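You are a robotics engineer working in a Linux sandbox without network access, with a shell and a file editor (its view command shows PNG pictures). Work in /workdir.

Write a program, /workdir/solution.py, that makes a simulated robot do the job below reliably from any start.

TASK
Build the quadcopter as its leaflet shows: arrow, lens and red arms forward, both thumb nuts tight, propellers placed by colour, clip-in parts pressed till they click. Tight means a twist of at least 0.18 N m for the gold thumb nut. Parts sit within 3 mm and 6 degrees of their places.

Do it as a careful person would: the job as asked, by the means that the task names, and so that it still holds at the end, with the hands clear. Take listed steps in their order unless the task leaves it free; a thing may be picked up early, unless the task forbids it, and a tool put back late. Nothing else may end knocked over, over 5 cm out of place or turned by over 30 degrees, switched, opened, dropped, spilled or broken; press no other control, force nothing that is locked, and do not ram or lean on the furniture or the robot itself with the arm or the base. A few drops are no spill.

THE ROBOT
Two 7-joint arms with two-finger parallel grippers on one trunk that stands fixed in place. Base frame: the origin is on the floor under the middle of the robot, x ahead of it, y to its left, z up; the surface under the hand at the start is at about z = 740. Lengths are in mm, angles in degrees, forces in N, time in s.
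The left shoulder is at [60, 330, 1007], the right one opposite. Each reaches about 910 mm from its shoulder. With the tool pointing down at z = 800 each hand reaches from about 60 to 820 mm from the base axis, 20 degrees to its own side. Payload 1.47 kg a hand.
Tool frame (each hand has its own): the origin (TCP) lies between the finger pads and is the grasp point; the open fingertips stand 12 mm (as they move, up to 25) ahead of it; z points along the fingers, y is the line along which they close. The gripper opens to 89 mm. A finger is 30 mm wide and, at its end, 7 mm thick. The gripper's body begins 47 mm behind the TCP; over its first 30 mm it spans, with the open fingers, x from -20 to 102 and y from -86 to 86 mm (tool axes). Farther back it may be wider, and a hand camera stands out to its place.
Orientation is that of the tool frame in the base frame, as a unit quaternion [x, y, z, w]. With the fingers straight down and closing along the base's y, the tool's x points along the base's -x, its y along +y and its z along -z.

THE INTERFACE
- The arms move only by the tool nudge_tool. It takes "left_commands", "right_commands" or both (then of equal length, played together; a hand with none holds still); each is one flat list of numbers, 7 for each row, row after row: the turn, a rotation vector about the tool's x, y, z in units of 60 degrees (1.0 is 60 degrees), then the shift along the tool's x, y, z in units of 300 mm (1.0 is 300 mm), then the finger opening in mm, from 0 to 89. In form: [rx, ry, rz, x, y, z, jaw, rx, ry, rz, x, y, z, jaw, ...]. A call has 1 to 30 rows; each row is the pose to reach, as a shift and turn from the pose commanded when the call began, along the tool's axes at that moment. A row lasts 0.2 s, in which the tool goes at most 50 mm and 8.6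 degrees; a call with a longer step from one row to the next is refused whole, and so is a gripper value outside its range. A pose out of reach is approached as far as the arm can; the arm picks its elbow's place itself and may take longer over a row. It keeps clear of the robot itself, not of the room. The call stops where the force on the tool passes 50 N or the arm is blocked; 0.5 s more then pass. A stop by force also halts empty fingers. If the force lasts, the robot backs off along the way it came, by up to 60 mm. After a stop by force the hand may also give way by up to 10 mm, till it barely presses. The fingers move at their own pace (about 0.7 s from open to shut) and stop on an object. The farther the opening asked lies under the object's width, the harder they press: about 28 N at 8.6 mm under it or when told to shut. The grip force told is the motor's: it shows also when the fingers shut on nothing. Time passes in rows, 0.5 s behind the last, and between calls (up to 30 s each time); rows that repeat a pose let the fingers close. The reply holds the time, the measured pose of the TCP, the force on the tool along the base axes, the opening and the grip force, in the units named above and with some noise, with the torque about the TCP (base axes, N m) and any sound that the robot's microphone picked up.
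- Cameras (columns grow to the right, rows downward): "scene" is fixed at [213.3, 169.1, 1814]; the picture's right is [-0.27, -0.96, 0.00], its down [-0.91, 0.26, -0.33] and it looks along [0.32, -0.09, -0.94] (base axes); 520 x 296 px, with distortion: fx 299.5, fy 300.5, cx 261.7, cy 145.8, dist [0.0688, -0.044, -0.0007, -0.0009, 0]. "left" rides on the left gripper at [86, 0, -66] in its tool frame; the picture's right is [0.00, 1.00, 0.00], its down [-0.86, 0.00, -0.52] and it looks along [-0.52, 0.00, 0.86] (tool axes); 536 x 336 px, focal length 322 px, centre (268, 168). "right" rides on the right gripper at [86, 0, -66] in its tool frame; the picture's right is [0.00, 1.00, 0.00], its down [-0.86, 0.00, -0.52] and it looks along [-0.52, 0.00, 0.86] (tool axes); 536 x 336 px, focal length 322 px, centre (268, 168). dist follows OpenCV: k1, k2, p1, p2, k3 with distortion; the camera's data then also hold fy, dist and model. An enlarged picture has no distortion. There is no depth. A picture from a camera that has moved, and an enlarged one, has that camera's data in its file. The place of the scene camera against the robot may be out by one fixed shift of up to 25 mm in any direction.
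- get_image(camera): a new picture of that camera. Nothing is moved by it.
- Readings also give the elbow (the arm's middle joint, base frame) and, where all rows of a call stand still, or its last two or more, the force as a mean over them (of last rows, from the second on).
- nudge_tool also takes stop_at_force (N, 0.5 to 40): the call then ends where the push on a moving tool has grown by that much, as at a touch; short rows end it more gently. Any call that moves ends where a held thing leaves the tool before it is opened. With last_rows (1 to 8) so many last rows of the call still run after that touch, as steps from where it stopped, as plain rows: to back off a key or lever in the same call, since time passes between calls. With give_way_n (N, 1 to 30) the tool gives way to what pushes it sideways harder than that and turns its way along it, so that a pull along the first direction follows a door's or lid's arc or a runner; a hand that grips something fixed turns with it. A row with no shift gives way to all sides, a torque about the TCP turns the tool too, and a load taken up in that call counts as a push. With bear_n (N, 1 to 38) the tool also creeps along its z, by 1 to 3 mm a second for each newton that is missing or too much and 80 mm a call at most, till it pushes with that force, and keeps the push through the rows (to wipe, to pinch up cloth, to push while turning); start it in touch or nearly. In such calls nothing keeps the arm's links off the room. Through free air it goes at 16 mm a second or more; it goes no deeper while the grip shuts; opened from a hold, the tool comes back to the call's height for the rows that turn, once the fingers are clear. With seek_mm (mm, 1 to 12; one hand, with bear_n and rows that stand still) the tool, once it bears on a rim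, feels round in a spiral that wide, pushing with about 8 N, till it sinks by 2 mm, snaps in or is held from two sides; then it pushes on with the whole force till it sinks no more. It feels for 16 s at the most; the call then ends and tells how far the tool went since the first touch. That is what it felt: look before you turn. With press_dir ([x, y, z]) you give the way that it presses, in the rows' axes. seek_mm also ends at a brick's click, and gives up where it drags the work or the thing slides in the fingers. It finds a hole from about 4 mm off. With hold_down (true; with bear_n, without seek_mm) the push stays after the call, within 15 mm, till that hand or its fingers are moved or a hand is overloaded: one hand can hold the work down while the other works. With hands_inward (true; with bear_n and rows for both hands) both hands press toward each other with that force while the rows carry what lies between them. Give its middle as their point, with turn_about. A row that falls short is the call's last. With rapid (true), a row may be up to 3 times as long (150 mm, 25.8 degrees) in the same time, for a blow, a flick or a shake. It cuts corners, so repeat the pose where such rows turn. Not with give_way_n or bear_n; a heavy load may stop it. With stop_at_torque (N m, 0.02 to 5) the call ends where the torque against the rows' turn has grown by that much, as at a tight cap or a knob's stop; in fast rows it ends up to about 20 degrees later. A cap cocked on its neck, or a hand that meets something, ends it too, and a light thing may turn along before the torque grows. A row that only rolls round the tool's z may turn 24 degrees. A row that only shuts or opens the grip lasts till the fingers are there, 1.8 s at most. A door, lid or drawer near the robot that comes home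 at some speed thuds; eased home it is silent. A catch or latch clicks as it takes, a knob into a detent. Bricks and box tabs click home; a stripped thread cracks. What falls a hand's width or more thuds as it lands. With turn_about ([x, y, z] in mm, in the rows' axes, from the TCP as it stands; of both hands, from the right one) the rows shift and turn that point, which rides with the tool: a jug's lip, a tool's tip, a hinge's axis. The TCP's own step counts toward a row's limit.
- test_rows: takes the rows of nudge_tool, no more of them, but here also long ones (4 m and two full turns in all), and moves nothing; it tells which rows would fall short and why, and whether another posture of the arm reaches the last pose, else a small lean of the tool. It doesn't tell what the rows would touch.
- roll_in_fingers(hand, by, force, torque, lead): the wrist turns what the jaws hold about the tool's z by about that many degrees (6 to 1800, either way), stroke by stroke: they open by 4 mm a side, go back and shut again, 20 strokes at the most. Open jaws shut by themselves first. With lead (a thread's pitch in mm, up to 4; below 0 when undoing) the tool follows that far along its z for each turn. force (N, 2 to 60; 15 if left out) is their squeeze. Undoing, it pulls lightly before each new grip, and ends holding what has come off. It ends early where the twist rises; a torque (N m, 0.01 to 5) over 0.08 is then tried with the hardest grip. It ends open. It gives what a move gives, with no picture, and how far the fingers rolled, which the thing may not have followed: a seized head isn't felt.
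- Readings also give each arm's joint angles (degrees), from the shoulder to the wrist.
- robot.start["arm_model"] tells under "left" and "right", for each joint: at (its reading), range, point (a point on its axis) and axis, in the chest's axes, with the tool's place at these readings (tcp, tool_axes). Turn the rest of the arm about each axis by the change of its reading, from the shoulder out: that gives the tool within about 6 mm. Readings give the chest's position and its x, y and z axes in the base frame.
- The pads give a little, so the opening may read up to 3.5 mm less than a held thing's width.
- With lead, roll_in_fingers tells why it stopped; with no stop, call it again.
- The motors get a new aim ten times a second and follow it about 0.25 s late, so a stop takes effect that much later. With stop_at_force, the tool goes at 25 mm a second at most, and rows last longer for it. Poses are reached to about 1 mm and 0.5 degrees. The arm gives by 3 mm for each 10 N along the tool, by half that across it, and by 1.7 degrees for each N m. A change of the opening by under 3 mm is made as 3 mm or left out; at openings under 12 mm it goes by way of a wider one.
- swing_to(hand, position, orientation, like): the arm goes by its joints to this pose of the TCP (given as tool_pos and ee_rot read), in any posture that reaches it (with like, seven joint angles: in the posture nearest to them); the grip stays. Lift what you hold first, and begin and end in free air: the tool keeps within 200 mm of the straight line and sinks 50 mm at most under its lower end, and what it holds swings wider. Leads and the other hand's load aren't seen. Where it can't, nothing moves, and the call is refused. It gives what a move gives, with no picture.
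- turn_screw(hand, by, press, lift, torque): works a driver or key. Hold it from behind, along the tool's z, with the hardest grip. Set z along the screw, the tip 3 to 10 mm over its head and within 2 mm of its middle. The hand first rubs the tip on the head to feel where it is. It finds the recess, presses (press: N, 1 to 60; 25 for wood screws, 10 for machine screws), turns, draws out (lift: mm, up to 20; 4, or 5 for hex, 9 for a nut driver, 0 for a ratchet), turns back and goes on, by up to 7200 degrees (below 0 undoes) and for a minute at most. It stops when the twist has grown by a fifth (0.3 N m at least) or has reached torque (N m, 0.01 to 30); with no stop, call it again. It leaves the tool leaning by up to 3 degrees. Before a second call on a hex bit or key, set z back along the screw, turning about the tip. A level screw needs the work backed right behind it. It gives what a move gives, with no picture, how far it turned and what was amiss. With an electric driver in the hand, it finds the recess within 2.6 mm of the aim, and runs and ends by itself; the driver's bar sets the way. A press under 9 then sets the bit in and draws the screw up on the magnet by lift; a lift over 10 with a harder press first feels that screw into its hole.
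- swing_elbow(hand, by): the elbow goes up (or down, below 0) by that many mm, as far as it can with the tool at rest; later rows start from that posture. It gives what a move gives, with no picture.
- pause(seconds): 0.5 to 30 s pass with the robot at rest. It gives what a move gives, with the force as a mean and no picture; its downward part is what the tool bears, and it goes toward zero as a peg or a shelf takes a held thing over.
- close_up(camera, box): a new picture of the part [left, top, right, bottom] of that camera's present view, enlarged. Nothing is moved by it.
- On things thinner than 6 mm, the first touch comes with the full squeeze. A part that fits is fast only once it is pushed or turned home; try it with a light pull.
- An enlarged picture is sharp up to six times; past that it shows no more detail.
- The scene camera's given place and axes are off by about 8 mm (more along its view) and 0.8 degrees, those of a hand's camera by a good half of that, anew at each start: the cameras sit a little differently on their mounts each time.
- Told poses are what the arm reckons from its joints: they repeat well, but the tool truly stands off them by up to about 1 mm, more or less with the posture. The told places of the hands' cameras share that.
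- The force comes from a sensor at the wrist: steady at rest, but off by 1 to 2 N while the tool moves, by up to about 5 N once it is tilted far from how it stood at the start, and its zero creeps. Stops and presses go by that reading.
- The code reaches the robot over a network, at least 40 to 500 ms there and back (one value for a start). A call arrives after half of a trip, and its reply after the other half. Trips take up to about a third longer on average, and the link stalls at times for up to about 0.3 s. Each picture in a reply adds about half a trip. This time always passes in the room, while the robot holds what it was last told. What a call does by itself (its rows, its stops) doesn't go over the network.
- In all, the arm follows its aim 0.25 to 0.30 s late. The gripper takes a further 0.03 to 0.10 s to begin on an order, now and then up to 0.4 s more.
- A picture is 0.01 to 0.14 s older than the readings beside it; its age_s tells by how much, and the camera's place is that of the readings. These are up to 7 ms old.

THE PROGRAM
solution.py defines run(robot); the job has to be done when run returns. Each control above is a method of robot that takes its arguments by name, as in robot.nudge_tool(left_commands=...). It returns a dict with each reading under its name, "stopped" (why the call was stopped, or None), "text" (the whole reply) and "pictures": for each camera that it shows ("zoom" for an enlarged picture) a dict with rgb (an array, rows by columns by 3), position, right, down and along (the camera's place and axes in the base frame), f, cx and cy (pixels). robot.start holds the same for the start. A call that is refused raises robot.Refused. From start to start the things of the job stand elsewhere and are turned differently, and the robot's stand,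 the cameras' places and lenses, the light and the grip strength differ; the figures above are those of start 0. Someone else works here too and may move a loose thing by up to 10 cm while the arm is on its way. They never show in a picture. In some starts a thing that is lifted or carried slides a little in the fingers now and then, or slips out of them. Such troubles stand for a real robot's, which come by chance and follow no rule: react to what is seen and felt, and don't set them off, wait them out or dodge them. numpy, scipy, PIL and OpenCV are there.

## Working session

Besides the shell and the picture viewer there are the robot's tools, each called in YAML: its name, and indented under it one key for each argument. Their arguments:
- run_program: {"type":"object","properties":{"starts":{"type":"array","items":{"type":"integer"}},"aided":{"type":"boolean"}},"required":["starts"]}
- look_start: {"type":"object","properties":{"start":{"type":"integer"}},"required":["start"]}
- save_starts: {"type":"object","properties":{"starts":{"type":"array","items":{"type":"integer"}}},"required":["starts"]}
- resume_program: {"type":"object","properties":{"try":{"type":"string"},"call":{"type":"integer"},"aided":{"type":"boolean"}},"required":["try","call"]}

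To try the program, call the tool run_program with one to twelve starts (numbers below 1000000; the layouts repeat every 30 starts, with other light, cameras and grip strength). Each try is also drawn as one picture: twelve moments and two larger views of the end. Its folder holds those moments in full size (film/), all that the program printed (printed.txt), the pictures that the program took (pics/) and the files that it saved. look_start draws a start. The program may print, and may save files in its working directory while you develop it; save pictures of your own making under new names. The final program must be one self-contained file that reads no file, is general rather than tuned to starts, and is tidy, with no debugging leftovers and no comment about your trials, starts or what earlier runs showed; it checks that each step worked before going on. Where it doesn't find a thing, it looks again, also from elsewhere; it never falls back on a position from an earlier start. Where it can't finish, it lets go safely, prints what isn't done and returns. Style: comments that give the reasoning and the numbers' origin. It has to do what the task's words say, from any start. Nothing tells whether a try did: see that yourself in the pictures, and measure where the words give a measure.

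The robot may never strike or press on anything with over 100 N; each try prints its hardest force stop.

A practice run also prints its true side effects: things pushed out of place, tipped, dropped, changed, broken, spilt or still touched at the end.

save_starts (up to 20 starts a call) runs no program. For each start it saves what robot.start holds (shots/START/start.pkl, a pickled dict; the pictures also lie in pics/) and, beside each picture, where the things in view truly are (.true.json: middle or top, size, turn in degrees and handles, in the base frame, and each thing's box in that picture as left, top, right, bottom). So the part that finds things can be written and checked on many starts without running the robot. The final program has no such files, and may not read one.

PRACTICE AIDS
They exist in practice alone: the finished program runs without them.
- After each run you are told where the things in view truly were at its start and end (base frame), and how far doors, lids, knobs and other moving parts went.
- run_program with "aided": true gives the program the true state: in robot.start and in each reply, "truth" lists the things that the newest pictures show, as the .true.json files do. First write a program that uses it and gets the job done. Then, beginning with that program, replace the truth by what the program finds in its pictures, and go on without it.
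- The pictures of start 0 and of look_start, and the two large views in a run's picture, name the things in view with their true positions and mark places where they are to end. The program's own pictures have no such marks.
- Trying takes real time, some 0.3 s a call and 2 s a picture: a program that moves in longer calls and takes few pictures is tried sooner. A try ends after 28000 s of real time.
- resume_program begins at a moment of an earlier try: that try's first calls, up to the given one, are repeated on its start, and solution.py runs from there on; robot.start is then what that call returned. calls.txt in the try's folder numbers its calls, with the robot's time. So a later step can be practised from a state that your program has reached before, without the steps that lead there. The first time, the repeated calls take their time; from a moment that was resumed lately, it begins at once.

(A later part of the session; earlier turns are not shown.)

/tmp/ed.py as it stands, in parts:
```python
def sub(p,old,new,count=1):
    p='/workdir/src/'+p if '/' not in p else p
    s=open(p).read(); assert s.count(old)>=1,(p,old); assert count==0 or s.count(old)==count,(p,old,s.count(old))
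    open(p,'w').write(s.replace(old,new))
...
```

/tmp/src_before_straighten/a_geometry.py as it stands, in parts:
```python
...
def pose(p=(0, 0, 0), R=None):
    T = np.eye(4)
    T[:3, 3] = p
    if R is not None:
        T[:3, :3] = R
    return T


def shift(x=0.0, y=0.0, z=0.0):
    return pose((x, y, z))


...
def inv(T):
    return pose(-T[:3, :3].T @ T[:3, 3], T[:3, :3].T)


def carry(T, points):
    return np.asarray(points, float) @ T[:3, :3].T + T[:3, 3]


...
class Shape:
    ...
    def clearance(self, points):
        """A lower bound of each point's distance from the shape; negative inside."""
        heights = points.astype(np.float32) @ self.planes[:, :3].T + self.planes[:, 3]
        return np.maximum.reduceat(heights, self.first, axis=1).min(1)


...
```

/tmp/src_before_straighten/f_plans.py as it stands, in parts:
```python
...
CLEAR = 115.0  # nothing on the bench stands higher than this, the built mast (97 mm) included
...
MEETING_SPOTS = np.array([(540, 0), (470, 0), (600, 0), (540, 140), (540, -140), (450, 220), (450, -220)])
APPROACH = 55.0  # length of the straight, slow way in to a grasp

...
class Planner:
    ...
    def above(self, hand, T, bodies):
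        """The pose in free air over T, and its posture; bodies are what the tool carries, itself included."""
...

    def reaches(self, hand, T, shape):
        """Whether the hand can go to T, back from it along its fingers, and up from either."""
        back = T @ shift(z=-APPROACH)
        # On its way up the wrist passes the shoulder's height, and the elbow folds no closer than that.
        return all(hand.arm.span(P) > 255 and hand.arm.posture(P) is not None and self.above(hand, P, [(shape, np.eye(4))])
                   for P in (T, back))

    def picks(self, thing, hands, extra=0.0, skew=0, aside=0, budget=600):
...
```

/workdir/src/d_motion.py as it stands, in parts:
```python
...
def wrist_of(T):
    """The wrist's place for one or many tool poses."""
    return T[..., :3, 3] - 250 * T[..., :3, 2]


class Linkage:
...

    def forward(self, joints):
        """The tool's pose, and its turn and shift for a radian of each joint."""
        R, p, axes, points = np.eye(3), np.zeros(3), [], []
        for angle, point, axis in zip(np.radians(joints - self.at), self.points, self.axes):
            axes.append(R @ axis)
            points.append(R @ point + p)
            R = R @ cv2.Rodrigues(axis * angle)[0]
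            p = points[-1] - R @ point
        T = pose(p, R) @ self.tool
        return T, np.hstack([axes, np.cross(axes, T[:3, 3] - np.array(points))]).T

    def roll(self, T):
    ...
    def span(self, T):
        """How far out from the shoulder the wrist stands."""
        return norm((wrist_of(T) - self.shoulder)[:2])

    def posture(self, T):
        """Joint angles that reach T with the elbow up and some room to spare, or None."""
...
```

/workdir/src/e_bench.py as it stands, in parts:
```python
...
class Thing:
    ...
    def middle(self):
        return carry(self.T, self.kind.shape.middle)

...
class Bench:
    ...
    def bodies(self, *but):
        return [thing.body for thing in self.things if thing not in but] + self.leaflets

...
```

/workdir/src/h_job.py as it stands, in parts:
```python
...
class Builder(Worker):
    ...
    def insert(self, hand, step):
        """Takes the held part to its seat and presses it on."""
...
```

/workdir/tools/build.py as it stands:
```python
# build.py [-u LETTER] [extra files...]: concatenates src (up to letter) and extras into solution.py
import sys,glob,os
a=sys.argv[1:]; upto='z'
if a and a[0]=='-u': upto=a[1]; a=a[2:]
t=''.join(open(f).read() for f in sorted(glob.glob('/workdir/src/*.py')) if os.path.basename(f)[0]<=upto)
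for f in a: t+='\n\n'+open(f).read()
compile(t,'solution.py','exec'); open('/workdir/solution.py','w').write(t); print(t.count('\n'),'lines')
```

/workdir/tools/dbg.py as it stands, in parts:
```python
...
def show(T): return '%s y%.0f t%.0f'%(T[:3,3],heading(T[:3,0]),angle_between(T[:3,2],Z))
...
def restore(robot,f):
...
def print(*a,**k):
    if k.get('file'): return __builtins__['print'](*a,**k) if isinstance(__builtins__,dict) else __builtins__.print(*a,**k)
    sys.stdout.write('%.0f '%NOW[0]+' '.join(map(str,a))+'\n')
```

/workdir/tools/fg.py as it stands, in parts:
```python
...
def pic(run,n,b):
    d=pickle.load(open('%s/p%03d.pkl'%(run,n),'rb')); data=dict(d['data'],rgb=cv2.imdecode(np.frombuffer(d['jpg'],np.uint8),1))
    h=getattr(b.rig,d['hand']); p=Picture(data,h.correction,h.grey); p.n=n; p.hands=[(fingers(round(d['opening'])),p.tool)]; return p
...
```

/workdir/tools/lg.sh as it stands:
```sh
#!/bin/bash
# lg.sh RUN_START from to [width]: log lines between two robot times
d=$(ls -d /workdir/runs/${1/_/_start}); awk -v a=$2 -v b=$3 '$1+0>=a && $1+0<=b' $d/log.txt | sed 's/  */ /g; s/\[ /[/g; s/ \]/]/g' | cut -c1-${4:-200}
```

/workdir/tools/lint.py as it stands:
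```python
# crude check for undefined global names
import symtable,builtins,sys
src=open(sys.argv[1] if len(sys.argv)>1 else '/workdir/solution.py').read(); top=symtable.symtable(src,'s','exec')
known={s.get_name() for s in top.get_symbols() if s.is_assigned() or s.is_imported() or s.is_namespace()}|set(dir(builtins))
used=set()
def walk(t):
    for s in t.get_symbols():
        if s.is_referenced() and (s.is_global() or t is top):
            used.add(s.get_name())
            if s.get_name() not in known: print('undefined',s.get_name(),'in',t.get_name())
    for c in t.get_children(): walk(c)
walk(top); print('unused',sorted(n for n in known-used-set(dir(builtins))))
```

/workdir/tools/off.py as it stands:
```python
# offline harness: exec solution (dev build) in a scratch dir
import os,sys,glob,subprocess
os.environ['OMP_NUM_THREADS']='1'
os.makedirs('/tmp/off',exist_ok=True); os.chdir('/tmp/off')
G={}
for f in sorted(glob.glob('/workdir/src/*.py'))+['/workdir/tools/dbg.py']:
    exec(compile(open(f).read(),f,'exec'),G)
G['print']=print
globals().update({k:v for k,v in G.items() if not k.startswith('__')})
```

```bash
cd /workdir; grep -H "leant\|blocked\|struck\|bump\|hit " runs/03[0-9]_start*/log.txt | cut -c6-200 | head -20; bash tools/lg.sh 038_228 1295 1420 190 | grep -v "stock\|grip(\|from_under\|empty_hands\|look_again\|fit \(or\|gr\|quad\)" | head -40; sed -n 612,626p runs/038_start228/calls.txt | tr '\n' ';'; grep -n "def picks" -A52 src/f_plans.py
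```

```text
032_start214/log.txt:1233    #520 nudge_tool the left wrist leant on something, up to 38 N | hardest press of base, trunk or arm so far: 38 N F [ 0.3 -0.6 -0.2] open 60.5
032_start214/log.txt:1234    #521 nudge_tool the left wrist leant on something, up to 37 N | hardest press of base, trunk or arm so far: 38 N F [-0.2 -0.6 -0.1] open 52.5
032_start214/log.txt:1236    #522 nudge_tool the left wrist leant on something, up to 27 N | hardest press of base, trunk or arm so far: 38 N F [ 0.3 -0.8  0. ] open 52.5
038_start228/log.txt:1329    #622 nudge_tool the right forearm leant on something, up to 22 N F [-0.6  0.1 -0.3] open 32.4
038_start228/log.txt:1330    #623 nudge_tool the right forearm leant on something, up to 19 N F [-0.2  0.   0. ] open 35.2
038_start228/log.txt:1332    #624 nudge_tool the right forearm leant on something, up to 16 N F [-0.3  0.2 -0.3] open 35.2
1296 #606 nudge_tool heard: snap F [-2.7 -2. 19.] open 43.6
1298 PUSH -0.3:1 -0.4:3 -0.5:7 -0.6:10 -0.7:14 -1.1:16 -1.3:17 -2.0:20 -1.6:11 CLICK
1301 mount(nose camera) #609
1301 locate(nose camera@[867.6 -281.4 740.9] y79 t2, right) #609
1317 fit nose camera [156, 157] 0.82/227 d[0.6 -1.6 -0.7] r[-1.2 -2.7 0.2] 
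1317 recognise nose camera ('0.62/149', '[869.8 -281.5 739.9] y-101 t2')
1317 relay(nose camera@[869.4 -281.2 740.2] y79 t1) -> Pick(right w26 mid[0. 0. 21.] lean68 inpart67 roll-4 spare3 cost8.9) skew12 
1317 take(Pick(right w26 mid[0. 0. 21.] lean68 inpart67 roll-4 spare3 cost8.9) skew12, [2]) #617
1326 fit nose camera [158] 0.91/130 d[-0.4 -0.5 0.4] r[0.8 1.4 -0.5] 
1326 fit nose camera [156, 157, 158] 0.66/276 d[0.3 0.6 -0.4] r[-0.6 -1.1 0.5] 
1329 #622 nudge_tool the right forearm leant on something, up to 22 N F [-0.6 0.1 -0.3] open 32.4
1330 #623 nudge_tool the right forearm leant on something, up to 19 N F [-0.2 0. 0.] open 35.2
1332 #624 nudge_tool the right forearm leant on something, up to 16 N F [-0.3 0.2 -0.3] open 35.2
1332 TROUBLE the fingers didn't close on the nose camera as they should in grip 
1354 fit nose camera [164] 0.95/124 d[-0.1 0.8 -0.4] r[0.5 1.9 -0.3] 
1403 fit nose camera [176, 177] 0.90/196 d[0.1 0.4 -0.6] r[1.3 0.4 -0.7] 
1403 mount(nose camera) #671
1403 locate(nose camera@[869.3 -281.2 740.2] y79 t1, right) #671
612 1308.3 s swing_to;613 1308.4 s close_up;614 1311.5 s swing_to;615 1314.3 s swing_to;616 1316.9 s swing_to;617 1317.0 s close_up;618 1321.1 s swing_to;619 1324.8 s swing_to;620 1326.1 s nudge_tool;621 1326.2 s close_up;622 1329.1 s nudge_tool;623 1330.5 s nudge_tool;624 1332.1 s nudge_tool;625 1333.3 s nudge_tool;626 1336.3 s swing_to;116:    def picks(self, thing, hands, extra=0.0, skew=0, aside=0, budget=600):
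117-        """The grasps that can be made on a thing, cheapest first. extra is a further cost for each grasp."""
118-        thing.T = levelled(thing.kind, thing.T)
119-        grasps, local, cost = grasps_of(thing.kind, aside)
120-        squared = turned_about(thing.T, thing.middle, turn(Z, skew))
121-        tools, lean = squared @ local, lean_of(squared @ local)
122-        corner = lowest_tip(grasps, tools)
123-        lowest_allowed = max(self.bench.floor(thing.middle) - 7, self.bench.level + 1.5)
124-        cost = np.where((lean < 80) & (corner > lowest_allowed), cost + extra + 0.02 * lean + abs(skew) / 8, np.inf)
125-        queue = []
126-        for hand in hands:
127-            stretch = norm(wrist_of(tools) - hand.shoulder)
128-            total = np.where(stretch < 722, cost + stretch / 1000, np.inf)
129-            # After a failure the same grasp is avoided, and to a lesser degree the same posture.
130-            for who, old in self.failed:
131-                total += 2.5 * (np.abs(tools - old)[:, :3] @ (1, 1, 1, 0.1) < 0.6).all(1)
132-                total += 1.5 * (who is hand) * (norm(wrist_of(tools) - wrist_of(old)) < 90)
133-            queue += [(total[i], len(queue) + i, hand, i) for i in np.flatnonzero(np.isfinite(total))]
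134-        queue = [(total, n, hand, grasps[i]) for n, (total, _, hand, i) in enumerate(queue)]
135-        heapq.heapify(queue)
136-        while queue and budget:
137-            total, n, hand, entry = heapq.heappop(queue)
138-            if isinstance(entry, Pick):
139-                yield entry
140-                continue
141-            T = squared @ entry.T
142-            if not entry.fits or hand.arm.posture(T) is None:
143-                continue
144-            budget -= 1
145-            least = self.bench.room(entry.shut, T, thing, enough=5)
146-            for spare in (8, 5, 3) if least > 1.2 else ():
147-                opened = whole_hand(entry.opening(spare))
148-                gaps = [self.bench.room(opened, T @ shift(z=-back), thing, enough=5) for back in (0, APPROACH / 2)]
149-                if min(gaps) > 1.2 and (not skew or room(opened, T, [thing.body]) > 1.5):
150-                    if self.reaches(hand, T, opened):
151-                        # Tight places and a wrist near its end stop cost more; it waits for its turn again.
152-                        total += 0.25 * (5 - min(gaps + [least])) + 0.15 * (8 - spare) + abs(hand.roll(T)) / 300
153-                        heapq.heappush(queue, (total, n, hand, Pick(hand, thing, entry, inv(thing.T) @ T, spare, total)))
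154-                    break
155-
156-    def can_set(self, hand, T, width, *but, spare=0.8):
157-        """Whether the hand can let go of something that wide at T."""
158-        shapes = [whole_hand(min(89, round(width) + wider)) for wider in (0, 8)]
159-        return (hand.arm.posture(T) is not None
160-                and all(self.bench.room(shape, T, *but, enough=spare + 1) > spare for shape in shapes)
161-                and self.reaches(hand, T, shapes[1]))
162-
163-    def seat_for(self, hand, tool, width, step, *but, spare=0.8):
164-        """Of the seats that are all right for a part, the one that suits the hand best; tool is in the part's frame."""
165-        hub, bodies = self.bench.hub.T, [(whole_hand(round(width)), np.eye(4)), (step.kind.shape, inv(tool))]
166-        for seat in sorted(step.seats, key=lambda seat: abs(hand.roll(hub @ seat @ tool))):
167-            T = hub @ seat @ tool
168-            if self.can_set(hand, T, width, *but, spare=spare) and self.above(hand, shift(z=step.hover) @ T, bodies):
```

```bash
cd /workdir; cat > /tmp/fa.py <<'E'
import sys; sys.path.insert(0,'/workdir/tools')
from fg import *
def pts(arm,joints):
    R,p,points=np.eye(3),np.zeros(3),[]
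    for angle,point,axis in zip(np.radians(joints-arm.at),arm.points,arm.axes):
        points.append(R@point+p); R=R@cv2.Rodrigues(axis*angle)[0]; p=points[-1]-R@point
    return np.array(points)
if __name__=='__main__':
  run='/workdir/runs/038_start228'; b=restore(None,glob.glob(run+'/s10_609*')[0]); h=b.rig.right
  T=pic(run,158,b).tool@shift(z=55); j=h.arm.posture(T); print(show(T),T[:3,2],j); print(pts(h.arm,j)); print('wrist_of',wrist_of(T))
  for t in b.bench.things: print(t.kind.name,t.middle.round(),end='; ')
  print(); print('in tool frame',carry(inv(T),pts(h.arm,j)))
E
python3 /tmp/fa.py; bash tools/lg.sh 032_214 1205 1237 190 | grep -v "stock\|empty_hands" | tail -9; ls runs/038_start228/film
```

```text
[ 839.9 -281.8  772.8] y-2 t113 [ 0.9  0.  -0.4] [  6.9  69.5  -3.7  82.    3.6 -38.8   3.1]
[[  59.9 -330.2 1007. ]
 [  59.9 -330.2 1007. ]
 [ 332.4 -297.4 1109.7]
 [ 351.  -298.5 1060.6]
 [ 583.  -291.8  797.1]
 [ 583.  -291.8  797.1]
 [ 701.6 -285.9  830.3]]
wrist_of [ 609.1 -288.5  868.5]
arm board [699. 293. 750.]; propeller board [ 647. -324.  754.]; orange propeller [ 427. -285.  748.]; orange propeller [ 657. -324.  763.]; green propeller [ 503. -216.  747.]; nose camera [ 863. -280.  756.]; hub plate [414. -38. 764.]; flight controller [414. -40. 760.]; red arm [462.  44. 771.]; red arm [329.   7. 771.]; white arm [ 367. -126.  770.]; white arm [500. -89. 769.]; green propeller [ 583. -324.  757.]; top plate [414. -40. 780.]; thumb nut [399.  13. 787.]; thumb nut [430. -94. 788.]; battery [414. -40. 789.]; GPS mast [ 438. -124.  794.]; 
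in tool frame [[ -82.1   27.6 -811.2]
 [ -82.1   27.6 -811.2]
 [ 116.8   -1.7 -598. ]
 [  78.6    0.8 -562.1]
 [ -75.9    4.2 -246.8]
 [ -75.9    4.2 -246.8]
 [   0.1    0.  -149.8]]
1222 recognise GPS mast ('0.89/419', '[645.6 -209.6 761.1] y39 t90')
1222 take(Pick(left w44 mid[0. 0. 76.3] lean67 inpart23 roll-12 spare8 cost2.8), [2]) #515
1222 grip(Pick(left w44 mid[0. 0. 76.3] lean67 inpart23 roll-12 spare8 cost2.8), [2]) #515
1229 fit GPS mast [130] 0.93/184 d[1.2 0.1 -0.6] r[-0.1 0.4 0.1] 
1229 fit GPS mast [128, 129, 130] 0.77/518 d[-1.6 -0.1 -0.6] r[-0. 0.6 -0.7] 
1233 #520 nudge_tool the left wrist leant on something, up to 38 N | hardest press of base, trunk or arm so far: 38 N F [0.3 -0.6 -0.2] open 60.5
1234 #521 nudge_tool the left wrist leant on something, up to 37 N | hardest press of base, trunk or arm so far: 38 N F [-0.2 -0.6 -0.1] open 52.5
1236 #522 nudge_tool the left wrist leant on something, up to 27 N | hardest press of base, trunk or arm so far: 38 N F [0.3 -0.8 0.] open 52.5
1236 TROUBLE the fingers didn't close on the GPS mast as they should in grip 
00_0s.png
01_45s.png
02_120s.png
03_170s.png
04_264s.png
05_365s.png
06_561s.png
07_853s.png
08_1079s.png
09_1264s.png
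10_1560s.png
11_1813s.png
```

```bash
cd /workdir; grep -n "def clearance" -A14 src/a_geometry.py; grep -n "def bodies" -A8 src/e_bench.py; bash tools/lg.sh 038_228 1540 1680 150 | grep -v "stock\|grip(\|from_under\|empty_hands\|look_again\|fit \(gr\|quad\)" | head -50; python3 tools/vf.py 038_228 198 199:or 200:or 201:or -s 1.3
```

```text
145:    def clearance(self, points):
146-        """A lower bound of each point's distance from the shape; negative inside."""
147-        heights = points.astype(np.float32) @ self.planes[:, :3].T + self.planes[:, 3]
148-        return np.maximum.reduceat(heights, self.first, axis=1).min(1)
149-
150-
151-def room(shape, T, others, enough=8.0):
152-    """The least distance from a shape at T to any of the other (shape, pose) pairs, up to enough."""
153-    least = enough
154-    for other, place in others:
155-        into = inv(place) @ T
156-        if norm(carry(into, shape.middle) - other.middle) < shape.radius + other.radius + least:
157-            for solid, points in ((other, carry(into, shape.probes)), (shape, carry(inv(into), other.probes))):
158-                near = points[np.all((points > solid.low - least) & (points < solid.high + least), axis=1)]
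159-                if len(near):
80:    def bodies(self, *but):
81-        return [thing.body for thing in self.things if thing not in but] + self.leaflets
82-
83-    def hiders(self, *but):
84-        """What may hide a part. Boards lie under the parts, and leaflets behind them."""
85-        return [thing.body for thing in self.things if thing not in but and thing.kind not in BOARDS]
86-
87-    def behind(self, shape, T):
88-        """The room left between a shape and the leaflets or the wall, which are too high to pass over."""
1543 #755 nudge_tool heard: snap F [-2. -2.7 14.] open 16.0
1544 PUSH 1.1:1 1.0:2 0.6:5 0.4:6 0.4:8 0.3:11 0.3:12 0.2:15 -0.8:15 -0.7:11 CLICK
1547 mount(rear left propeller) #758
1547 locate(orange propeller@[657.1 -324. 755.3] y90 t1, right) #758
1554 fit orange propeller [195, 196] 0.94/567 d[-0.4 -1.2 -0.7] r[0.1 0.8 -0.] 
1554 recognise orange propeller ('0.94/566', '[658.3 -324.4 754.5] y90 t0')
1554 fit orange propeller [195, 196] 0.94/569 d[0. 0. 0.] r[0. 0. 0.] 
1554 fit orange propeller [195, 196] 0.83/497 d[-0.1 -0. -0.2] r[-0.5 0.3 0.1] 
1554 take(Pick(right w16 mid[0. 0. 7.3] lean0 inpart0 roll90 spare8 cost1.4), [2]) #762
1557 fit orange propeller [197] 0.94/269 d[0.5 -0.2 -0.2] r[-0.3 -0.2 0.] 
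1557 fit orange propeller [195, 196, 197] 0.95/844 d[-0.4 0.1 0.3] r[-0. -0. -0.1] 
1564 fit orange propeller [198] 0.87/165 d[0.4 -0. -0.3] r[-0. 0.1 -0.] 
1564 insert(right, rear left propeller) #770
1568 fit orange propeller [199] 0.20/40 d[0.2 0.4 -0.3] r[0.3 -0.2 -2.4] 
1568 fit white arm [199] 0.83/218 d[-0.4 -0.4 0.] r[-0.1 0. 0.1] 
1586 PUSH 2.8:0 2.7:3 2.5:8 2.4:9 2.4:14 2.3:17 2.3:18 2.3:22 2.3:25 2.3:28 2.3:30 2.3:35 2.4:13 
1593 fit orange propeller [200, 201] 0.17/116 d[0.1 -0.4 1.2] r[0.1 0. 0.2] 
1593 fit orange propeller [200, 201] 0.17/112 d[0. -0.2 -1.3] r[0.2 0.5 0.1] 
1593 fit orange propeller [200, 201] 0.12/77 d[1.5 -0.1 -0.4] r[-0.6 1.4 1.7] 
1593 TROUBLE the rear left propeller isn't on its seat in mount 
1616 mount(rear left propeller) #808
1616 locate(orange propeller@[342.3 -171.3 791.8] y-28 t1, right) #808
1622 fit orange propeller [208, 209] 0.91/562 d[0.4 0.6 1.1] r[3. 0.4 13.7] 
1622 recognise orange propeller ('0.91/562', '[343. -170.9 792.9] y165 t4')
1622 recognise orange propeller ('0.28/134', '[342.7 -177.9 776.3] y-14 t171')
1622 recognise orange propeller ('0.92/564', '[343. -171. 792.8] y165 t4')
1622 recognise orange propeller ('0.91/562', '[343. -170.9 792.9] y165 t4')
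1622 recognise orange propeller ('0.92/563', '[343. -170.9 792.9] y165 t4')
1622 fit orange propeller [208, 209] 0.91/562 d[0. -0. 0.] r[-0. -0. -0.] 
1622 fit orange propeller [208, 209] 0.87/502 d[0. -0.1 -0.2] r[-1.8 0.1 0.1] 
1622 any_pick(orange propeller@[343. -170.9 792.9] y165 t4) -> Pick(right w16 mid[0. 0. 7.3] lean4 inpart0 roll-42 spare8 cost0.9) 
1622 take(Pick(right w16 mid[0. 0. 7.3] lean4 inpart0 roll-42 spare8 cost0.9), [2]) #812
1629 fit orange propeller [210] 0.94/266 d[-0.2 -0. 0.3] r[0.6 0.2 -0.] 
1629 fit orange propeller [208, 209, 210] 0.92/831 d[0.2 -0.1 -0.3] r[-0.8 -0.2 0.] 
1636 fit orange propeller [212] 0.86/165 d[-0.2 0.1 0.5] r[0.1 -0.8 0.] 
1636 put_down(right, [350. -340. 739.6] y180 t0) #821
1646 locate(orange propeller@[350.1 -339.8 740.3] y180 t0, right) #826
1650 fit orange propeller [213, 214] 0.98/658 d[1.1 0.1 0.6] r[-1.2 -0.2 0.1] 
1650 recognise orange propeller ('0.98/658', '[349. -339.8 740.9] y180 t1')
1650 fit orange propeller [213, 214] 0.98/658 d[-0. 0. -0.] r[-0. 0. 0.] 
1650 fit orange propeller [213, 214] 0.85/573 d[0. -0.1 0.] r[-0.7 -0. -0.] 
1650 take(Pick(right w16 mid[0. 0. 7.3] lean2 inpart0 roll3 spare8 cost0.7), [2]) #831
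1654 fit orange propeller [215] 0.96/273 d[-0.4 0.1 -0.4] r[1. 0.2 0.] 
1654 fit orange propeller [213, 214, 215] 0.97/927 d[0.3 -0.1 0.4] r[-1.1 -0.2 0.] 
1661 fit orange propeller [216] 0.84/159 d[-0.6 0.2 -0.5] r[0.6 -1. 0.1] 
1661 insert(right, rear left propeller) #839
1664 fit orange propeller [217] 0.82/154 d[-0.4 -0. 0.3] r[-0.2 1.3 -0.1] 
1664 fit white arm [217] 0.82/236 d[0.2 -0.2 0.] r[-0.1 -0. -0.1] 
1675 #850 nudge_tool heard: snap F [-2.8 -3. 15.5] open 16.0
1676 PUSH 1.9:1 1.8:3 1.3:7 1.2:9 1.2:12 1.0:16 -0.1:16 -0.0:8 CLICK
```

View /workdir/view/m.png

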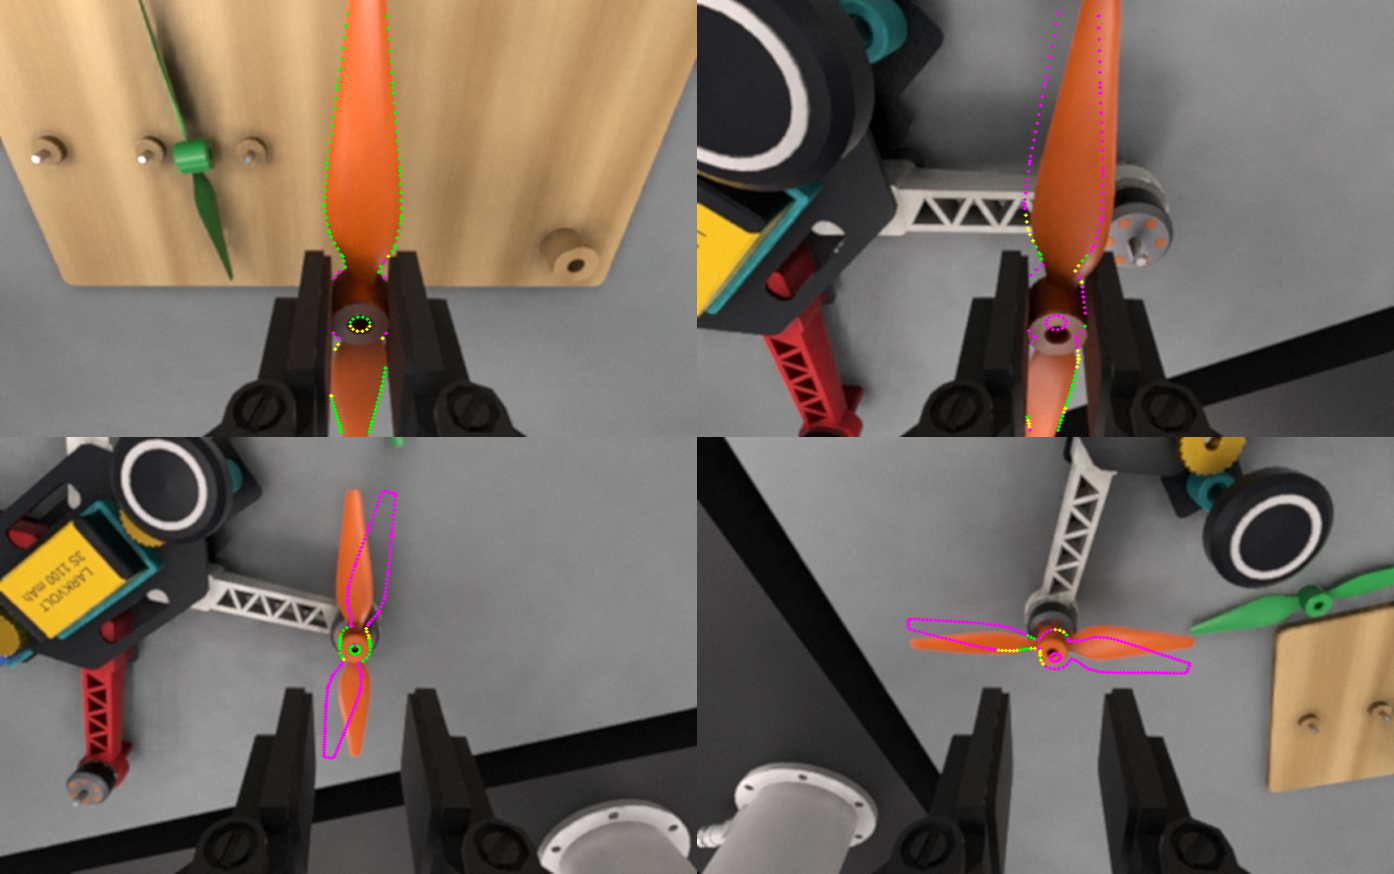

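```bash
cd /workdir; python3 - <<'E'
import sys; sys.path.insert(0,'tools')
from ed import sub
f='src/d_motion.py'
sub(f,'''    def forward(self, joints):
        """The tool's pose, and its turn and shift for a radian of each joint."""
        R, p''','''    def chain(self, joints):
        """The tool's pose, and for each joint its axis and a point on that."""
        R, p''')
sub(f,'''        T = pose(p, R) @ self.tool
        return T, np.hstack([axes, np.cross(axes, T[:3, 3] - np.array(points))]).T
''','''        return pose(p, R) @ self.tool, np.array(axes), np.array(points)

    def forward(self, joints):
        """The tool's pose, and its turn and shift for a radian of each joint."""
        T, axes, points = self.chain(joints)
        return T, np.hstack([axes, np.cross(axes, T[:3, 3] - points)]).T
''')
f='src/f_plans.py'
sub(f,'''    def reaches(self, hand, T, shape):
        """Whether the hand can go to T, back from it along its fingers, and up from either."""
        back = T @ shift(z=-APPROACH)
        # On its way up the wrist passes the shoulder's height, and the elbow folds no closer than that.
        return all(hand.arm.span(P) > 255 and hand.arm.posture(P) is not None and self.above(hand, P, [(shape, np.eye(4))])
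                   for P in (T, back))
''','''    def arm_fits(self, hand, T):
        """Whether a posture reaches T. The wrist's bend is off the tool's axis, so a leaning tool may bring it low."""
        joints = hand.arm.posture(T)
        if joints is None:
            return False
        forearm = np.linspace(*hand.arm.chain(joints)[2][3:5], 12)
        height = forearm[:, 2].min() - self.bench.level
        return height > FOREARM + CLEAR or height > FOREARM and all(
            shape.clearance(carry(inv(place), forearm)).min() > FOREARM for shape, place in self.bench.bodies())

    def reaches(self, hand, T, shape):
        """Whether the hand can go to T, back from it along its fingers, and up from either."""
        back = T @ shift(z=-APPROACH)
        # On its way up the wrist passes the shoulder's height, and the elbow folds no closer than that.
        return all(hand.arm.span(P) > 255 and self.arm_fits(hand, P) and self.above(hand, P, [(shape, np.eye(4))])
                   for P in (T, back))
''')
sub(f,'''APPROACH = 55.0''','''FOREARM = 62.0  # room kept round the forearm's middle line; the wrist's bend is about 100 mm thick
APPROACH = 55.0''')
E
sed -n 1,24p src/f_plans.py; cat > /tmp/fb.py <<'E'
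import sys; sys.path.insert(0,'/workdir/tools')
from fg import *
for run,snap,n,hn in (('038_start228','s10_609',158,'right'),('032_start214','s09_',130,'left')):
    run='/workdir/runs/'+run; b=restore(None,sorted(glob.glob(run+'/'+snap+'*'))[0]); h=getattr(b.rig,hn)
    for d in (0,30,55):
        T=pic(run,n,b).tool@shift(z=d); j=h.arm.posture(T); P=h.arm.chain(j)[2]; F=np.linspace(*P[3:5],12)
        print(d,b.planner.arm_fits(h,T),P[4],[(t.kind.name,round(c)) for t in b.bench.things if (c:=t.kind.shape.clearance(carry(inv(t.T),F)).min())<75])
E
python3 /tmp/fb.py; cat tools/sim.py | head -50; wc -w /tmp/snaps.txt
```

```text
# ---------------------------------------------------------------------------
# Choosing grasps and places
# ---------------------------------------------------------------------------
CLEAR = 115.0  # nothing on the bench stands higher than this, the built mast (97 mm) included
# Height of the TCP over a nut's underside while it is turned: the fingertips then pass 2.5 mm
# over the battery's frame, which stands 11 mm high.
NUT_GRIP = 13.5 + tip_reach(26)
SWEPT = Shape([("body", prism(circle(100), -46, 25)), ("body", prism(circle(216), -300, -46))])  # by a rolling hand
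# The middle lines of the finished quadcopter, in the hub's frame.
SPINE = np.array([carry(turn(Z, a), (r, 0, 0)) for a in range(45, 360, 90) for r in range(0, 151, 15)]
                 + [(0, y, 0) for y in range(-105, 106, 15)])
# The height at which a fingertip presses, if not the top: on an arm's root, and inside the plate's frame.
PRESS_LEVEL = {RED_ARM: 34, WHITE_ARM: 34, PLATE: 3}
MEETING_SPOTS = np.array([(540, 0), (470, 0), (600, 0), (540, 140), (540, -140), (450, 220), (450, -220)])
FOREARM = 62.0  # room kept round the forearm's middle line; the wrist's bend is about 100 mm thick
APPROACH = 55.0  # length of the straight, slow way in to a grasp


class Grasp:
    """A pose of the tool in a part's frame, on one of its pinches."""

    def __init__(self, kind, pinch, T, cost):
0 False [ 532.3 -294.3  818.3] [('propeller board', 53), ('orange propeller', 62), ('green propeller', 63), ('green propeller', 57)]
30 False [ 560.  -292.9  806.7] [('propeller board', 42), ('orange propeller', 52), ('green propeller', 65), ('green propeller', 37)]
55 False [ 583.  -291.8  797.1] [('propeller board', 35), ('orange propeller', 65), ('orange propeller', 61), ('green propeller', 24)]
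0 True [381.1  90.7 813.7] [('white arm', 72)]
30 False [399.8  70.3 802.2] [('hub plate', 69), ('white arm', 44)]
55 False [415.2  53.1 792.6] [('hub plate', 74), ('white arm', 21)]
# kinematic dry run of the whole job from a snapshot: sim.py [-j mm] SNAP...
import sys; sys.path.insert(0,'/workdir/tools')
from off import *
import time,types,builtins
OUT=[]
def say(*a): OUT.append(' '.join(map(str,a)))
G['print']=say; G['log']=lambda *a:None; G['snapshot']=lambda *a:None
G['fit_pose']=lambda shape,T,*a,**k:Fit(T,None,1e4,1e4)
Bench.seek=lambda *a:None; Bench.masked=lambda *a:None; G["printed"]=lambda *a:True
Hand.picture=lambda self,*a,**k:types.SimpleNamespace(tool=self.tool,hands=[],blockers=[])
Builder.look_again=lambda self:None
def nudge(self,poses,**o):
    for T in poses:
        j=self.arm.posture(T)
        if j is None:
            st=norm(carry(T,(0,0,-250))-self.shoulder)
            if st>716 or abs(self.roll(T))>173 or st<650:
                f=sys._getframe(1); names=[]
                while f and len(names)<4:
                    if f.f_code.co_name not in('w','follow'): names.append(f.f_code.co_name)
                    f=f.f_back
                say('!reach',self.name,'st%.0f roll%.0f'%(st,self.roll(T)),'<'.join(names)); break
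        else: self.joints=j
    self.tool=poses[-1]; self.rig.time+=.7+.2*len(poses)
    if self.jaw>0 or not self.load: self.opening=self.jaw
    return {'stopped':None}
Hand.nudge=nudge
def swing_to(self,T,j): self.rig.time+=1+np.abs(j-self.joints).max()/45; self.tool,self.joints=T,j; return {'stopped':None}
Hand.swing_to=swing_to
_close=Worker.close_on
def close_on(self,hand,thing,grasp):
    hand.jaw=0; hand.opening=grasp.pinch.width; hand.set_jaw=lambda j:None
    try: return _close(self,hand,thing,grasp)
    finally: del hand.set_jaw
Worker.close_on=close_on
def push(self,hand,home,force,rim=np.inf):
    hand.nudge([shift(z=home-hand.tool[2,3])@hand.tool]); self.rig.clicks+=force>20; self.rig.time+=12; return 0.
Builder.push=push
_put=Builder.put_down
def put_down(self,hand,T):
    t=hand.load.thing; _put(self,hand,T); t.T=T; say('put')
    if t.kind is HUB: self.bench.move_hub(T)
Builder.put_down=put_down
_take=Builder.take
def take(self,p,pics):
    l=lean_of(p.thing.T@p.T); sk=gap(p.T,p.grasp.T)[1]
    if p.cost>4 or l>45 or sk>1 or p.spare<5: say('%s(%s w%.0f l%.0f c%.1f%s%s)'%(p.thing.kind.name,p.hand.name[0],p.grasp.pinch.width,l,p.cost,' sk%.0f'%sk*int(sk>1),' sp%d'%p.spare*int(p.spare<8)))
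    else: say(p.thing.kind.name.split()[-1][:4])
    _take(self,p,pics)
Builder.take=take
30 /tmp/snaps.txt
```

```bash
cd /workdir; sed -n 50,80p tools/sim.py | cut -c1-200; S=($(cat /tmp/snaps.txt)); (timeout 500 python3 tools/sim.py ${S[@]:0:15} > /tmp/sim_a.txt 2>&1 &  timeout 500 python3 tools/sim.py ${S[@]:15} > /tmp/sim_b.txt 2>&1; wait); cat /tmp/sim_a.txt /tmp/sim_b.txt | sed 's/ \(cont\|arm\|plat\|nut\|batt\|came\|prop\|mast\|put\)\b//g' | cut -c1-260
```

```text
Builder.take=take
_over=Builder.hand_over
def hand_over(self,*a): say('HANDOVER'); return _over(self,*a)
Builder.hand_over=hand_over
def _w(n):
    f=getattr(Worker,n)
    def g(self,*a): say(n.upper()); return f(self,*a)
    setattr(Worker,n,g)
for n in ('shove','drag','tow'): _w(n)
def call(self,control,**k): self.time+=60; return {'stopped':'torque asked','fingers rolled':2200,'left_torque':0,'right_torque':0}
Rig.call=call
def dry(f,jit=0,seed=0,edit=None):
    b=restore(None,f); OUT.clear(); b.rig.robot.Refused=KeyError; rng=np.random.default_rng(seed); t0=time.process_time()
    for t in b.bench.things:
        if t.kind not in BOARDS and jit: t.T=shift(*rng.normal(0,jit,2))@turned_about(t.T,t.middle,turn(Z,rng.normal(0,jit)))
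    if edit: edit(b,rng)
    G['TRIES']=2
    miss=[k.name for k in b.bench.missing()]
    left=(b.persist(b.settle_hub) if 's_hub' in f else True) and b.assemble() or b.persist(b.stand_back) and b.undone()
    return '%s %s %.0fs cpu%.0f %s: '%('FAIL' if left else 'ok',f.split('/')[-2][4:],b.rig.time,time.process_time()-t0,miss or '')+' '.join(OUT)
if __name__=='__main__':
    a=sys.argv[1:]; jit=0
    if a[0]=='-j': jit=float(a[1]); a=a[2:]
    import multiprocessing as mp
    with mp.Pool(2) as P:
        for r in P.starmap(dry,[(os.path.join('/workdir',f),jit,i) for i,f in enumerate(a)]): builtins.print(r)
ok start69 887s cpu16 : GPS(r w44 l45 c3.6) HANDOVER
ok start101 857s cpu15 : HANDOVER HANDOVER GPS(l w44 l66 c3.1) HANDOVER
ok start115 870s cpu19 : HANDOVER GPS(r w44 l67 c4.0) green propeller(r w16 l1 c5.4)
ok start90 811s cpu9 : GPS(l w44 l52 c3.5)
ok start92 869s cpu11 : HANDOVER GPS(r w44 l60 c4.7) HANDOVER
ok start93 864s cpu17 : top plate(l w75 l21 c4.1) GPS(l w44 l60 c3.5) HANDOVER
ok start97 902s cpu11 : GPS(r w44 l60 c3.2) HANDOVER
ok start102 857s cpu10 : battery(r w34 l23 c4.0) GPS(r w8 l47 c4.6 sp3) GPS(r w44 l67 c3.1)
ok start106 884s cpu15 : battery(r w68 l42 c4.0 sp5) GPS(r w44 l52 c3.2)
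ok start125 889s cpu15 : top plate(l w41 l39 c4.0) GPS(r w44 l52 c3.7)
ok start138 916s cpu13 : top plate(l w75 l25 c5.7) GPS(r w8 l46 c4.2) GPS(r w44 l68 c3.3) nose camera(r w26 l51 c6.4 sk24) HANDOVER
ok start121 867s cpu11 : battery(r w68 l50 c3.5) GPS(r w44 l68 c3.3)
ok start124 836s cpu9 : GPS(r w44 l61 c3.3)
ok start126 882s cpu12 : HANDOVER GPS(l w44 l45 c3.3)
ok start128 861s cpu11 : HANDOVER GPS(l w44 l45 c3.6)
ok start130 850s cpu16 : GPS(r w44 l60 c3.4) orange propeller(r w16 l23 c4.1)
ok start133 821s cpu12 : GPS(r w44 l47 c4.7) orange propeller(l w16 l19 c4.7)
ok start134 862s cpu17 : top plate(l w75 l34 c7.2 sp5) GPS(r w44 l68 c3.4)
ok start135 850s cpu9 : top plate(l w75 l34 c6.0) GPS(l w44 l60 c3.1)
ok start137 807s cpu8 : GPS(r w44 l68 c3.2)
ok start139 793s cpu7 : GPS(r w44 l58 c2.8)
ok start140 847s cpu9 : GPS(r w44 l50 c3.7)
ok start141 858s cpu9 : battery(r w68 l15 c4.7) GPS(l w44 l68 c3.4)
ok start142 829s cpu7 : flight controller(r w32 l20 c5.0)
ok start143 839s cpu9 : top plate(l w75 l25 c5.5) GPS(r w44 l68 c3.2)
ok start144 803s cpu8 :
ok start146 847s cpu12 : GPS(r w44 l60 c3.2) HANDOVER
ok start147 873s cpu8 : GPS(r w44 l59 c3.1) nose camera(r w32 l43 c4.1)
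ok start148 878s cpu10 : GPS(r w44 l68 c3.2) orange propeller(r w16 l1 c5.4)
ok start149 863s cpu13 : flight controller(r w32 l31 c4.5 sp3) GPS(r w44 l60 c3.1) green propeller(r w16 l11 c8.5)
```

View /workdir/runs/038_start236/film.png

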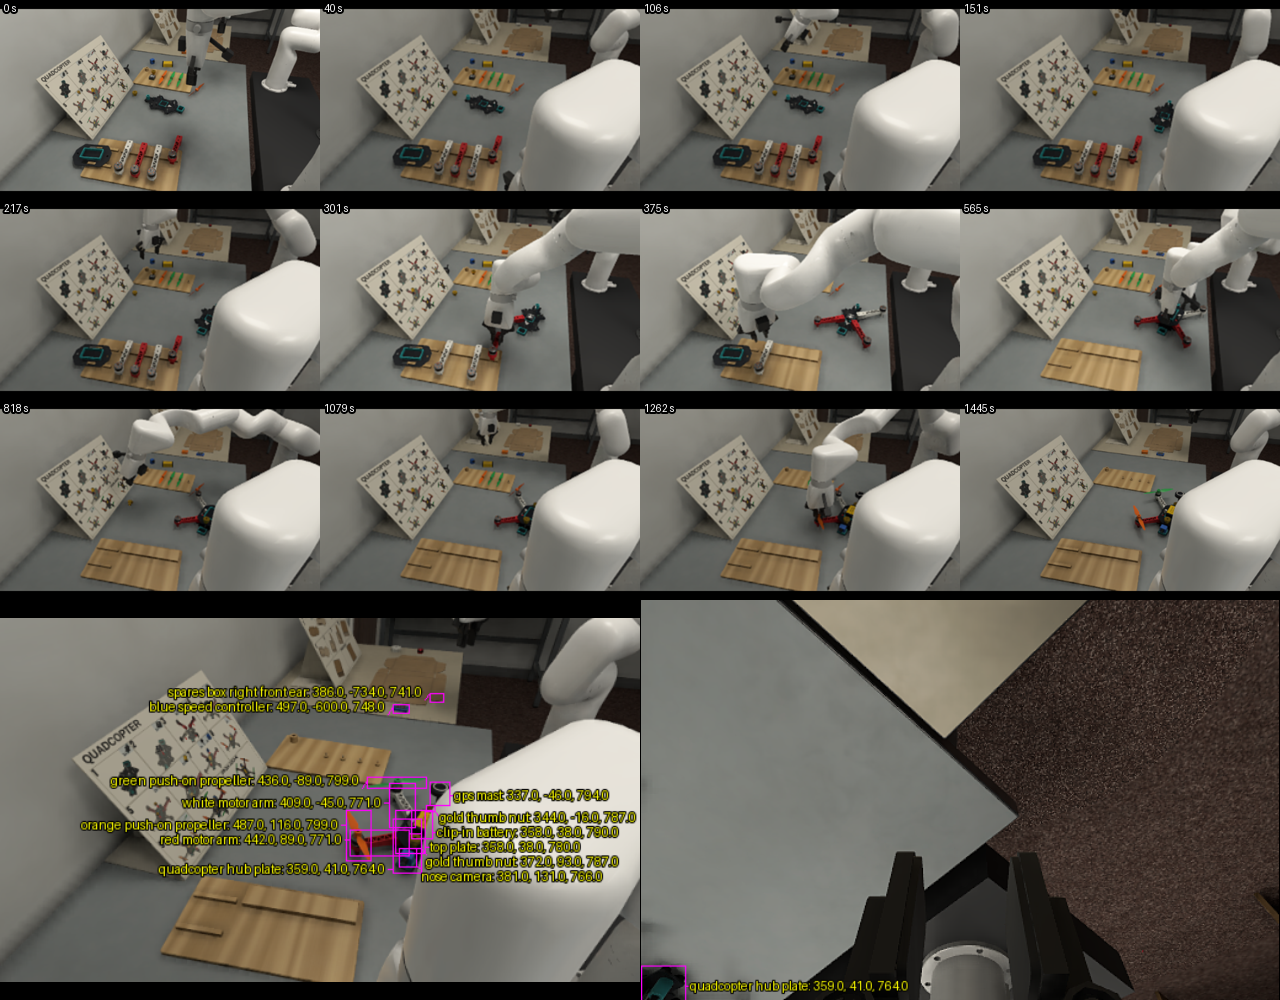

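```bash
cd /workdir; python3 tools/build.py; python3 tools/lint.py; mkdir -p /tmp/chk; cd /tmp/chk; python3 -c "exec(open('/workdir/solution.py').read()); print('ok')"; wc /workdir/solution.py; grep -n "dbg\|truth\|open(" /workdir/solution.py | head -20
```

```text
2664 lines
unused ['run']
ok
  2664  18405 143061 /workdir/solution.py
```

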